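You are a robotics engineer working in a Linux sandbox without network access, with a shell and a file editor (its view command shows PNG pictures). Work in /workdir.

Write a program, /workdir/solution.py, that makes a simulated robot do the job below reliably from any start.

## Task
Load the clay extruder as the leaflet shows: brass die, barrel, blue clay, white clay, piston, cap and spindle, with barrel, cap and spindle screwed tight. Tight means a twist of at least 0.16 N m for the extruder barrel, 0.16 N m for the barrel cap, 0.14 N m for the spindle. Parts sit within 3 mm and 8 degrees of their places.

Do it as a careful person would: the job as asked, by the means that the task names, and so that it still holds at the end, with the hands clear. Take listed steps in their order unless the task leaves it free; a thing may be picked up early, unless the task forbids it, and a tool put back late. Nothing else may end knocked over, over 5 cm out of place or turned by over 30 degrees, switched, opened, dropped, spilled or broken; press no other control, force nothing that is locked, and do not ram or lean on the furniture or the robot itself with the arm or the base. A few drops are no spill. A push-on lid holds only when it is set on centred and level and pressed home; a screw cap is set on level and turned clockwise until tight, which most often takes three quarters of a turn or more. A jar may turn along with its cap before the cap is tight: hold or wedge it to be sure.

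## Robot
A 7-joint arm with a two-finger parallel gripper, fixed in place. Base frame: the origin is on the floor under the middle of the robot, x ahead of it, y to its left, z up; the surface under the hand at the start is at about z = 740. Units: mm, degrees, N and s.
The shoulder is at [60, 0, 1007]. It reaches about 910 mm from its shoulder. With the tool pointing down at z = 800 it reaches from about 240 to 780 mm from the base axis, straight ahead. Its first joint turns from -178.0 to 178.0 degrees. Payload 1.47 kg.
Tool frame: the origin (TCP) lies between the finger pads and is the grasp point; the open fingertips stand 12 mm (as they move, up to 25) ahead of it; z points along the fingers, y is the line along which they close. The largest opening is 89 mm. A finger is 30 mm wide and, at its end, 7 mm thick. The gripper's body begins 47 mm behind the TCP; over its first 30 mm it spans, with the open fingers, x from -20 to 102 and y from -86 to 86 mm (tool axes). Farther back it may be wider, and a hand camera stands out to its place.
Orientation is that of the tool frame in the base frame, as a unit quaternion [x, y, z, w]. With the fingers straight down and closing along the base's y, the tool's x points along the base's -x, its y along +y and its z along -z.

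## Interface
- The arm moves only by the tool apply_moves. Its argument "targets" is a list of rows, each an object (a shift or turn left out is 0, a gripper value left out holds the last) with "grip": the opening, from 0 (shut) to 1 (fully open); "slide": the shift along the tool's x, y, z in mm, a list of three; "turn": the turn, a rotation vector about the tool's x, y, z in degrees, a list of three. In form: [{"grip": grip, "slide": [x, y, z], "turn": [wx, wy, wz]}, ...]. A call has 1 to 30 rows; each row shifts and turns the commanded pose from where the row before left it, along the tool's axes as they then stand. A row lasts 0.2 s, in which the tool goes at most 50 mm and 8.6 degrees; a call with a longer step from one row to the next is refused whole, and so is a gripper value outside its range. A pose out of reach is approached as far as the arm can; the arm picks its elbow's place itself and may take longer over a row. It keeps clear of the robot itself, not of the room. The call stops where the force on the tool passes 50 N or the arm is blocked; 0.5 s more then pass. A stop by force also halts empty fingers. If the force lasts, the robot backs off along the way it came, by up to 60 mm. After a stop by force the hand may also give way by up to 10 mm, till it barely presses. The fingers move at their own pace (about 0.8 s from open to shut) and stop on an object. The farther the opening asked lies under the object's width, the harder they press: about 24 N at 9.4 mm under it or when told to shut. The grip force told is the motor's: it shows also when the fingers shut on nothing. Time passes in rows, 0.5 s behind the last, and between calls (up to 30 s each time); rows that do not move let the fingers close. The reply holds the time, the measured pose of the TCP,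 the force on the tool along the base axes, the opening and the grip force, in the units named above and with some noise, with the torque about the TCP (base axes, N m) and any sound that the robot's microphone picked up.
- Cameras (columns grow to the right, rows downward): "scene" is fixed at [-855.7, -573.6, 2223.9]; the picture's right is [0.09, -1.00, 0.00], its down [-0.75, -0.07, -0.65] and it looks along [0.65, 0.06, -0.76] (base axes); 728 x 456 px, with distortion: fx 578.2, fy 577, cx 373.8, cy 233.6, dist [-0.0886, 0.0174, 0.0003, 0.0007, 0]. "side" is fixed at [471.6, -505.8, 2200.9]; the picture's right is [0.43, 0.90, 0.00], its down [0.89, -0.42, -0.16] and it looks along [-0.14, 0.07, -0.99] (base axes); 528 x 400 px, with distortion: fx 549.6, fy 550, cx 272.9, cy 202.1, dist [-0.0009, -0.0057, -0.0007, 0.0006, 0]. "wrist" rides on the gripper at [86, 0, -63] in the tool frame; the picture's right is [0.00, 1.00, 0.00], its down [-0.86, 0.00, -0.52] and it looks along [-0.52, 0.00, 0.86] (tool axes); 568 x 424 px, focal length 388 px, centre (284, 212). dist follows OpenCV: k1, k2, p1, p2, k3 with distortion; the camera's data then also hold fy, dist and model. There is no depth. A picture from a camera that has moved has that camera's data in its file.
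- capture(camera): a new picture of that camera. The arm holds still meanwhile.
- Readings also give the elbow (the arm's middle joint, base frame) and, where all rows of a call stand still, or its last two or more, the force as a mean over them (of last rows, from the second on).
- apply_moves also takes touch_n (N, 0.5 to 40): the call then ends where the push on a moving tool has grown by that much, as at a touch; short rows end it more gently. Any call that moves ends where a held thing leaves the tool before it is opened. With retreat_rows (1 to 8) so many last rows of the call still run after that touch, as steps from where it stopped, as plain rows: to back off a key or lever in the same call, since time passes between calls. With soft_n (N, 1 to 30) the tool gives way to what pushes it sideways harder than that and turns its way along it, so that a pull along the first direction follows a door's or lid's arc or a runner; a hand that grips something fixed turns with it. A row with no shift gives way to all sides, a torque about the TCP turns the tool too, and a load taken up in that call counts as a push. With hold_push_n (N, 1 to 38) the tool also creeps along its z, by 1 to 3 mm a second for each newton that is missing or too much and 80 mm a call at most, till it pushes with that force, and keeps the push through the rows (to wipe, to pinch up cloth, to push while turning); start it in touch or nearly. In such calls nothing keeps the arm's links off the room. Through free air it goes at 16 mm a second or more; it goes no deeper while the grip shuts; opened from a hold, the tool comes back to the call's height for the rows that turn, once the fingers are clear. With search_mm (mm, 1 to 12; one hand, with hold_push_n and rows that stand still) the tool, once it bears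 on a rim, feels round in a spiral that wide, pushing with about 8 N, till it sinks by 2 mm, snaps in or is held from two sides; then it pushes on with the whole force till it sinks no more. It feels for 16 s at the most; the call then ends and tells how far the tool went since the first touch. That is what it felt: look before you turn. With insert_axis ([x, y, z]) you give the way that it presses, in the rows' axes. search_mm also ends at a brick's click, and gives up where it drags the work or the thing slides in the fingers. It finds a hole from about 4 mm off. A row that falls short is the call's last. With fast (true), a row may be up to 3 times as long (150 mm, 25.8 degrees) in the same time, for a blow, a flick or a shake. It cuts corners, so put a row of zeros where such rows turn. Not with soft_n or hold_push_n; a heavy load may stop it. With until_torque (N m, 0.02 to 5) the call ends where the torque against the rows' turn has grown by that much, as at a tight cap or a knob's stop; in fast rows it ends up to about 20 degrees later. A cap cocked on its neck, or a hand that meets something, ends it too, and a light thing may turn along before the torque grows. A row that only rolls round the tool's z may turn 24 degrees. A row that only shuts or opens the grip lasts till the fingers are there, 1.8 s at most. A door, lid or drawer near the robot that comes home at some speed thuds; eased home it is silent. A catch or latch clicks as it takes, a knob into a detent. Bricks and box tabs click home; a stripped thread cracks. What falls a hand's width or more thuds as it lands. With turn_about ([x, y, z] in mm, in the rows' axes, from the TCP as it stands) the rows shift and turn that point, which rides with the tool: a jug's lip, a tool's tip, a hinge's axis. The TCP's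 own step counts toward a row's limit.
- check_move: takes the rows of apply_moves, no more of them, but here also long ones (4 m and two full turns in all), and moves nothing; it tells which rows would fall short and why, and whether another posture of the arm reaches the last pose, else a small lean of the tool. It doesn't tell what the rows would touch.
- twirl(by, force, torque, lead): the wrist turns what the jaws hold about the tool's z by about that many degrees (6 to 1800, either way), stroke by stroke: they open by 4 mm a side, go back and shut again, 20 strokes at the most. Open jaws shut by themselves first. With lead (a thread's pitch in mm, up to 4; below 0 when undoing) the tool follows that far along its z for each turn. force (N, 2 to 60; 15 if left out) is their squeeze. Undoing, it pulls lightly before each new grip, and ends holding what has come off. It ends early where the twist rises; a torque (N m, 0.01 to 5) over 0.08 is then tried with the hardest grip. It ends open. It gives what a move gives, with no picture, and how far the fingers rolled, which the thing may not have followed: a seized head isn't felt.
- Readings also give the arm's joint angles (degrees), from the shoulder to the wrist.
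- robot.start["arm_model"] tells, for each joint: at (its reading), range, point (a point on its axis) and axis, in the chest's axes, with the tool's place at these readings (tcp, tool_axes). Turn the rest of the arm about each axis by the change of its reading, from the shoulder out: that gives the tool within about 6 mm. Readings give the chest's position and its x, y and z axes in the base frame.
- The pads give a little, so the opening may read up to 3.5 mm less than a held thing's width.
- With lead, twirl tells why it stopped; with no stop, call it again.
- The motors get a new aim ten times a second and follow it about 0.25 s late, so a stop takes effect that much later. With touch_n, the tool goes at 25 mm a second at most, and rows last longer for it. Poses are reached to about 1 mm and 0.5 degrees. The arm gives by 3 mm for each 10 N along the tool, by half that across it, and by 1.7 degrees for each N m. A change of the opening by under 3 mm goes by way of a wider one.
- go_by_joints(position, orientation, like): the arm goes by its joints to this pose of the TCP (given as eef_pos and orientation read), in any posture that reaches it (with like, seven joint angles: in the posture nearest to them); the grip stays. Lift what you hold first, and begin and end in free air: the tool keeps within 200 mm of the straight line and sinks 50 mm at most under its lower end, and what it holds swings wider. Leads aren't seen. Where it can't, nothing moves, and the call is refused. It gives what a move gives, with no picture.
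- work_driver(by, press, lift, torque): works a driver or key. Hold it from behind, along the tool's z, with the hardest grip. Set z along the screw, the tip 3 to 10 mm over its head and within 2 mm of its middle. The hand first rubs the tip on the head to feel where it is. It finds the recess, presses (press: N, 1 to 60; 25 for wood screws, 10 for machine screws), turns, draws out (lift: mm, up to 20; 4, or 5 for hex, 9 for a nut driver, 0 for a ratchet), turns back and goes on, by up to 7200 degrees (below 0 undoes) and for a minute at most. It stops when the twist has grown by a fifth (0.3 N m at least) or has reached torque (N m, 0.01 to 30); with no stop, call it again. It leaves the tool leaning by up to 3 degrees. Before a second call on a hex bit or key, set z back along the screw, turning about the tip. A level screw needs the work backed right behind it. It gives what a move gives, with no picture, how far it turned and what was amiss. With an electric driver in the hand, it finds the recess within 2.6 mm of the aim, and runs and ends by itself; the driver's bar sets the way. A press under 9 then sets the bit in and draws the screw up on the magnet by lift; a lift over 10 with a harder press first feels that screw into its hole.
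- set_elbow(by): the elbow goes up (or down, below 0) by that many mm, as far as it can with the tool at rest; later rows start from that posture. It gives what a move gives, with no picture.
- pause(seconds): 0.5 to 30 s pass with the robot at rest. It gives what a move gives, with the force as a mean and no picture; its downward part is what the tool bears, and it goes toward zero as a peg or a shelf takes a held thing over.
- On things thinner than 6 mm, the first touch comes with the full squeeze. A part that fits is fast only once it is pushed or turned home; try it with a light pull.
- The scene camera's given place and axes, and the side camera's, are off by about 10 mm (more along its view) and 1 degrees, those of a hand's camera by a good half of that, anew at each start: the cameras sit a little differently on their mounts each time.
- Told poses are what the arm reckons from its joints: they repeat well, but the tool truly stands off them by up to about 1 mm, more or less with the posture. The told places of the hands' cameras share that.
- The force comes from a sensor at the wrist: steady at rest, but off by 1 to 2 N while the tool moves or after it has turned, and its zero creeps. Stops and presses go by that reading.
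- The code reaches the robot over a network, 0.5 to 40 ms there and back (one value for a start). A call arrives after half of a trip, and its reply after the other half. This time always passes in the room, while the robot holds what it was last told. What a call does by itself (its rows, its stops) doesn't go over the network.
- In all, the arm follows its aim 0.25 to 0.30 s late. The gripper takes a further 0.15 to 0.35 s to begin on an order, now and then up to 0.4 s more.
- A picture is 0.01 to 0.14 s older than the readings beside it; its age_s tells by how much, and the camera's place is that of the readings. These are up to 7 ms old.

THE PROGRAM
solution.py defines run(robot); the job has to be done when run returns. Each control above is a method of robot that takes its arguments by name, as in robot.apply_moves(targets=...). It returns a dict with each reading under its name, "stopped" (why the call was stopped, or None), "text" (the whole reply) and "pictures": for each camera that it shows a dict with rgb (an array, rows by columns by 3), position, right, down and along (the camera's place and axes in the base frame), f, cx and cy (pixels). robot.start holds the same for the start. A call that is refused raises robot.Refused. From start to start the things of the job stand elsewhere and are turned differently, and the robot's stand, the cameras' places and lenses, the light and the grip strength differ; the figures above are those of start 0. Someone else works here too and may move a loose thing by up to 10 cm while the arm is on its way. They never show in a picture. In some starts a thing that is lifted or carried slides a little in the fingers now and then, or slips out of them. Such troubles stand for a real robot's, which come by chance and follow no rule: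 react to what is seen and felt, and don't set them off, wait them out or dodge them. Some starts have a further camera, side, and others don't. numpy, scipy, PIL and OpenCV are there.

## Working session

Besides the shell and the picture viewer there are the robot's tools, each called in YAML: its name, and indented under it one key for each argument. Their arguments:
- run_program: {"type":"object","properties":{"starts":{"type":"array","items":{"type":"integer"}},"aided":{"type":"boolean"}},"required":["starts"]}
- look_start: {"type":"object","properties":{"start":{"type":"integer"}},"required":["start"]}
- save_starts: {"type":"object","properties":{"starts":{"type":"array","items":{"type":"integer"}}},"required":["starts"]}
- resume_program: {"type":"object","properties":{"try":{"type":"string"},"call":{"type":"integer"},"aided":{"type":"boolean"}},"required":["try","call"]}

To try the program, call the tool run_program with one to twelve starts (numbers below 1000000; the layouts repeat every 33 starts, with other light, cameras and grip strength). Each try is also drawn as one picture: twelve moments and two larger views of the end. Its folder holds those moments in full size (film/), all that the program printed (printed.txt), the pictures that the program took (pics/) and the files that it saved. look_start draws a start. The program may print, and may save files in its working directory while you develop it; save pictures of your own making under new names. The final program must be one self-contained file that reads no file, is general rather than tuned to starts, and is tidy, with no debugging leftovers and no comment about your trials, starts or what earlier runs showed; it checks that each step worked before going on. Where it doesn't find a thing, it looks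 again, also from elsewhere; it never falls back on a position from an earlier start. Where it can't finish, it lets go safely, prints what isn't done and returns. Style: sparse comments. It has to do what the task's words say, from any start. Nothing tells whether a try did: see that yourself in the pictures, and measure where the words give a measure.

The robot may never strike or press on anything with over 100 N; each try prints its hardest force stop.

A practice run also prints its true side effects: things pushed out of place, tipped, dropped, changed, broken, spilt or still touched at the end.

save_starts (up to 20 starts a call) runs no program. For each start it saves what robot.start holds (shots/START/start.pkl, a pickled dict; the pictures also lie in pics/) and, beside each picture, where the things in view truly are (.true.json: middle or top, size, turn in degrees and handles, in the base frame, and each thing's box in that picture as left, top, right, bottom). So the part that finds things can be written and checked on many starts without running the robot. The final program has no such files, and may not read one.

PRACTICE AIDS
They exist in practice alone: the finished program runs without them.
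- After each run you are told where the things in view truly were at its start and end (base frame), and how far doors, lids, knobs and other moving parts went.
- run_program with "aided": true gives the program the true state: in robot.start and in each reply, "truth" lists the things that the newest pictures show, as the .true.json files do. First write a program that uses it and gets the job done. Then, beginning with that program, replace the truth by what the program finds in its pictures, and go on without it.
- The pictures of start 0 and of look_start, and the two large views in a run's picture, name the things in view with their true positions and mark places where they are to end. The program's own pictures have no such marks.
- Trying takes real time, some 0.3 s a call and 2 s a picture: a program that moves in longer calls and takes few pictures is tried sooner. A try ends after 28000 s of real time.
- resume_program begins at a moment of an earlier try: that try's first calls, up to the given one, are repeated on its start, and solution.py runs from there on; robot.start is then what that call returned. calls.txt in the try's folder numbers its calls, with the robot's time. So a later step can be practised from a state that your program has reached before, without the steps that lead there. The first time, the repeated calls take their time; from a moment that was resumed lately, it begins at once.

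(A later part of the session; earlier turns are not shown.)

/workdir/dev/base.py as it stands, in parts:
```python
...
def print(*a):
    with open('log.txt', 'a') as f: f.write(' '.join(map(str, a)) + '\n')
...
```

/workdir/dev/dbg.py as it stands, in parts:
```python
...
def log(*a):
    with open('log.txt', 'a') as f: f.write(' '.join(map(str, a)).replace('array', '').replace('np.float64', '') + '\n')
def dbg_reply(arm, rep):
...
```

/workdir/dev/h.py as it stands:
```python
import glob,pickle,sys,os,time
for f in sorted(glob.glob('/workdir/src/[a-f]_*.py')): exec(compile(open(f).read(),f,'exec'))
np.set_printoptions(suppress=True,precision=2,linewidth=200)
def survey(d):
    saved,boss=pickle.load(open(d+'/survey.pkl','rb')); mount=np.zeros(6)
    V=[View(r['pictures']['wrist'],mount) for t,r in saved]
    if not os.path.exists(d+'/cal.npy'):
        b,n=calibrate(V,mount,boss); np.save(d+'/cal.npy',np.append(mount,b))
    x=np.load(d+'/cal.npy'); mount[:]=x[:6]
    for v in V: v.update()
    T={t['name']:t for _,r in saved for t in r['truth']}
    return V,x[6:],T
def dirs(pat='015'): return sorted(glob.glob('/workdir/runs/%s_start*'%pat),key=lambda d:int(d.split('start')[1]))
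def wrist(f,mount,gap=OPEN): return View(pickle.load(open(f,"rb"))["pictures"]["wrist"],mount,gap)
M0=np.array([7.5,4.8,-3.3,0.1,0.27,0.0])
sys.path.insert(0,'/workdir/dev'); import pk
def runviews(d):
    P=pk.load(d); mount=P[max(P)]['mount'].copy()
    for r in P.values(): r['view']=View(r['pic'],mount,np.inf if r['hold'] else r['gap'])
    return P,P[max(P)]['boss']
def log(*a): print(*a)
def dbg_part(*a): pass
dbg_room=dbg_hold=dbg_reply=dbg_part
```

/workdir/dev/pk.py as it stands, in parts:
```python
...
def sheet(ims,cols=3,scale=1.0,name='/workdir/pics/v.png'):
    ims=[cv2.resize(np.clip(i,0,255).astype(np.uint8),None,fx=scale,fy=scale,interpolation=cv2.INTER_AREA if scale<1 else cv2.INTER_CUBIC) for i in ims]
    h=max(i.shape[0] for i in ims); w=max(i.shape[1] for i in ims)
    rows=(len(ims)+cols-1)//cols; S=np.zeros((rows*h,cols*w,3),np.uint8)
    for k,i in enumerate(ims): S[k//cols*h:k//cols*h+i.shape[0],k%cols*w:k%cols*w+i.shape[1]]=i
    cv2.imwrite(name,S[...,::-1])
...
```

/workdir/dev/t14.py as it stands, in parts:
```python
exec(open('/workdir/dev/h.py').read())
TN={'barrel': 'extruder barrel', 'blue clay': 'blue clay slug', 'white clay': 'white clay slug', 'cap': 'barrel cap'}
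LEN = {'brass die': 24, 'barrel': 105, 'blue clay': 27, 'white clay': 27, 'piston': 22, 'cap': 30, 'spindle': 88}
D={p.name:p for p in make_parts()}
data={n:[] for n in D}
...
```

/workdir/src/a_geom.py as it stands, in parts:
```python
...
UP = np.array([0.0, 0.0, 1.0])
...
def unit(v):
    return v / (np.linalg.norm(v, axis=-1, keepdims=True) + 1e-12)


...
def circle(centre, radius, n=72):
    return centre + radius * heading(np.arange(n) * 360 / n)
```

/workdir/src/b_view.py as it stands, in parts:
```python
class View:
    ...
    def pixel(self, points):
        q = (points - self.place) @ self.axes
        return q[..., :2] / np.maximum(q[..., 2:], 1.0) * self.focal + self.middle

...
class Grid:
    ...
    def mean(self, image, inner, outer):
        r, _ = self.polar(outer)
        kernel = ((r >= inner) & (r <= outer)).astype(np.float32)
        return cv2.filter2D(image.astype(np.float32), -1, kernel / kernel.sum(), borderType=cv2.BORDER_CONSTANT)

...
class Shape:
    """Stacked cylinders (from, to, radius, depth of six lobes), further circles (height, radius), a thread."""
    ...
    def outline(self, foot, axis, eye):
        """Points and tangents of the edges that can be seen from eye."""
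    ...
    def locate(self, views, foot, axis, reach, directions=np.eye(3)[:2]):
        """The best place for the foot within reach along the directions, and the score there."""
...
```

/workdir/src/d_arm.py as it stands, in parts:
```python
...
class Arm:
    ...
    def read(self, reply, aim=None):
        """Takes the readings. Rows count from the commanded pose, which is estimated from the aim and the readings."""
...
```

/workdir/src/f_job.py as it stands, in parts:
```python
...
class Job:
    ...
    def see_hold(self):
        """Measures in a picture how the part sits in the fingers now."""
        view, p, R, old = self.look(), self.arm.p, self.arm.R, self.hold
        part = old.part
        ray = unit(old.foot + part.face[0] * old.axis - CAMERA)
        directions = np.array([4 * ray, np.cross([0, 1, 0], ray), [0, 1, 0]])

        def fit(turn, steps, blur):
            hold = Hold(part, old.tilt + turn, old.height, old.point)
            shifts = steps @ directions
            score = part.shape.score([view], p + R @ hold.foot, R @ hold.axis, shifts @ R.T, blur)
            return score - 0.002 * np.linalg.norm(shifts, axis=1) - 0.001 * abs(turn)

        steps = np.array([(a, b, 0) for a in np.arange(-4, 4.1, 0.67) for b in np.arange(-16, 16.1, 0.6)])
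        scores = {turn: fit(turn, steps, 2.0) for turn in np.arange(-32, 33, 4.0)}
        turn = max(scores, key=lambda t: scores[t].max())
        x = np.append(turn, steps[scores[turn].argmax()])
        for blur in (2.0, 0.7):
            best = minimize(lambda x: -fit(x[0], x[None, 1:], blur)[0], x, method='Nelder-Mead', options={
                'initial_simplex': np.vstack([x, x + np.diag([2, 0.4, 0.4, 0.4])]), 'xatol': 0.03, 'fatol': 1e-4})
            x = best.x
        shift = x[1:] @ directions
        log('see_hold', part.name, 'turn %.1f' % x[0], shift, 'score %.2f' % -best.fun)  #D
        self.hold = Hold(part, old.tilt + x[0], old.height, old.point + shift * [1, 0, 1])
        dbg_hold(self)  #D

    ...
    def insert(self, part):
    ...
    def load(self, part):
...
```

View /workdir/pics/v.png

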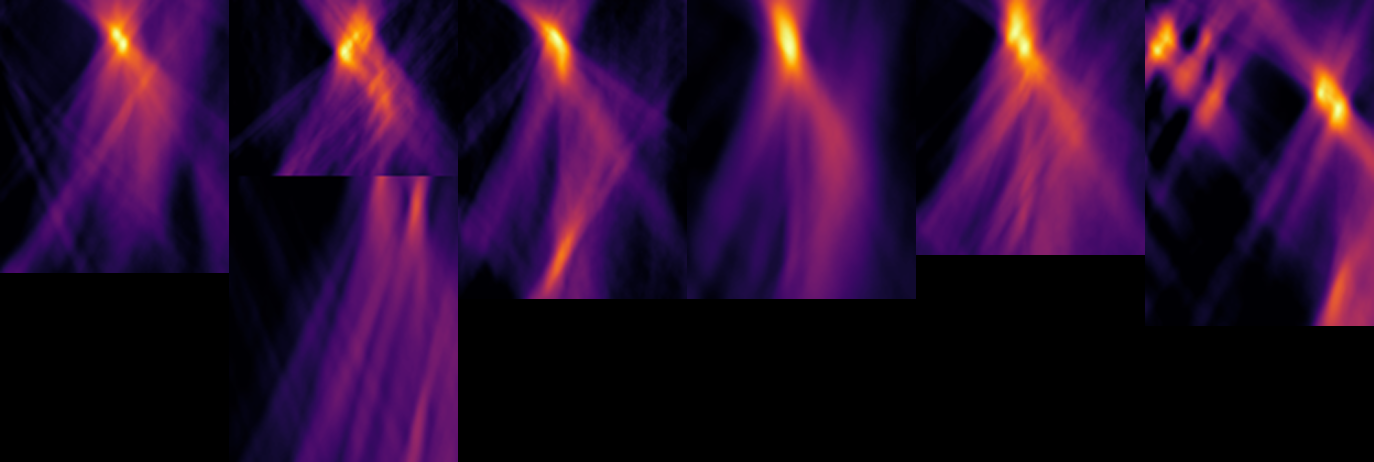

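```bash
cd /workdir; cat > dev/t15.py <<'E'
s=open('/workdir/dev/t14.py').read(); exec(s[:s.index('ims=[]')])
data['slug']=data['blue clay']+sorted(data['white clay'],key=lambda d:np.linalg.norm(d[0].place-d[1]))[:3]
models={'slug':(lambda x:Shape([(0,27,x[0])],bevel=x[1]),[15.7,0.8]),
 'piston':(lambda x:Shape([(0,22,x[0])],[(x[2],x[0]),(x[3],x[0])],bevel=x[1]),[16,0.5,5.5,15.5]),
 'brass die':(lambda x:Shape([(0,14,9),(x[2],24,x[0])],[(24,x[3])][:0],bevel=x[1]),[18,0.5,14,3]),
 'cap':(lambda x:Shape([(0,x[0],26),(x[0],x[1],x[2])],[(x[3],x[4]),(x[1],x[5])],bevel=x[6]),[22,30,11.2,23.5,24,5.8,0.3]),
 'barrel':(lambda x:Shape([(0,x[0],x[1]),(x[0],x[2],x[3])],[(x[4],x[5])],bevel=x[6]),[26,25,104.6,20.4,103.5,17.2,0.2])}
ims=[]
for name,(mk,x0) in models.items():
    def ev(x,show=False):
        sh=mk(x); out=[sh.locate([v],f,UP,2.0) for v,f,h in data[name]]
        if show:
            print(name,x,[('%.2f'%s,((g-f)@unit((v.place-f)*[1,1,0])).round(1),'H' if h else '') for (g,s),(v,f,h) in zip(out,data[name])])
            for (g,s),(v,f,h) in list(zip(out,data[name]))[:3]:
                c=np.int32(v.pixel(g+12*UP if name!='barrel' else g+70*UP)); half=int(v.focal*(32 if name not in('cap','barrel') else 42 if name=='cap' else 55)/np.linalg.norm(v.place-g-12*UP)*(1.4 if name=='barrel' else 1)); k=130/half
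                M=np.array([[k,0,130-k*c[0]],[0,k,130-k*c[1]]]); im=cv2.warpAffine(v.image,M,(260,260),flags=cv2.INTER_CUBIC); im=np.uint8(255*(np.clip(im,0,255)/255)**0.6)
                for u in v.pixel(sh.outline(g,UP,v.place)[0]): cv2.circle(im,tuple(np.int32(np.round(M@[*u,1]))),0,(0,255,0),-1)
                ims.append(im)
        return -np.mean([s for g,s in out])
    x0=np.array(x0,float); r=minimize(ev,x0,method='Nelder-Mead',options={'initial_simplex':np.vstack([x0,x0+0.5*np.eye(len(x0))]),'maxfev':110}); ev(r.x,True)
pk.sheet(ims,6)
E
time python3 dev/t15.py | sed 's/np.float64//g'
```

```text
slug [15.68  0.52] [('0.60', (0.8), ''), ('0.32', (-0.2), 'H'), ('0.57', (0.5), ''), ('0.33', (-0.1), 'H'), ('0.33', (1.3), 'H'), ('0.43', (0.3), ''), ('0.51', (3.1), '')]
piston [16.02  0.67  5.25 16.81] [('0.47', (-1.7), ''), ('0.45', (-1.8), ''), ('0.44', (-0.6), ''), ('0.38', (0.5), 'H')]
brass die [17.88  0.64 13.74  3.43] [('0.46', (-1.1), ''), ('0.45', (-1.0), ''), ('0.36', (0.2), 'H'), ('0.43', (0.7), ''), ('0.33', (-0.8), 'H')]
cap [21.41 29.4  11.3  23.62 24.24  6.48  0.1 ] [('0.50', (-0.1), ''), ('0.44', (0.4), ''), ('0.52', (0.8), ''), ('0.48', (-1.1), ''), ('0.28', (-0.2), 'H')]
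barrel [ 25.96  25.24 104.33  20.89 103.45  17.26   0.2 ] [('0.45', (0.8), ''), ('0.35', (0.0), 'H'), ('0.37', (0.1), '')]
real	0m22.606s
user	0m22.288s
sys	0m0.361s
```

View /workdir/pics/v.png

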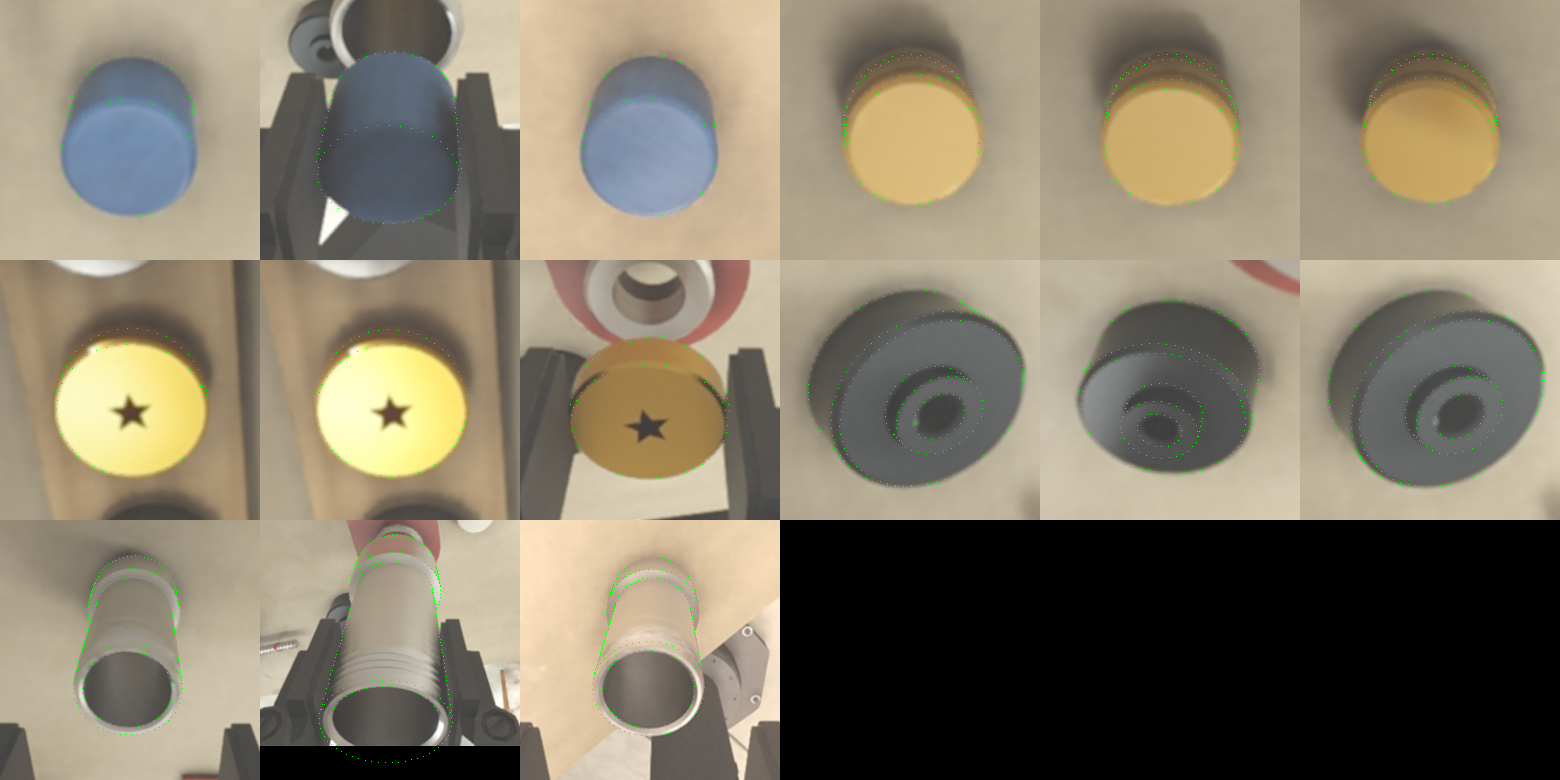

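```bash
cd /workdir
python3 - <<'E'
import sys; sys.path.insert(0,'/workdir/dev'); import pk
P=pk.load('017_start0'); Q=pk.load('017_start3')
pk.sheet([P[n]['pic']['rgb'][92:332,164:404] for n in (22,25,28,31,34)]+[Q[n]['pic']['rgb'][92:332,164:404] for n in (24,27,30)],4,1.6)
E
```

```text
(no output)
```

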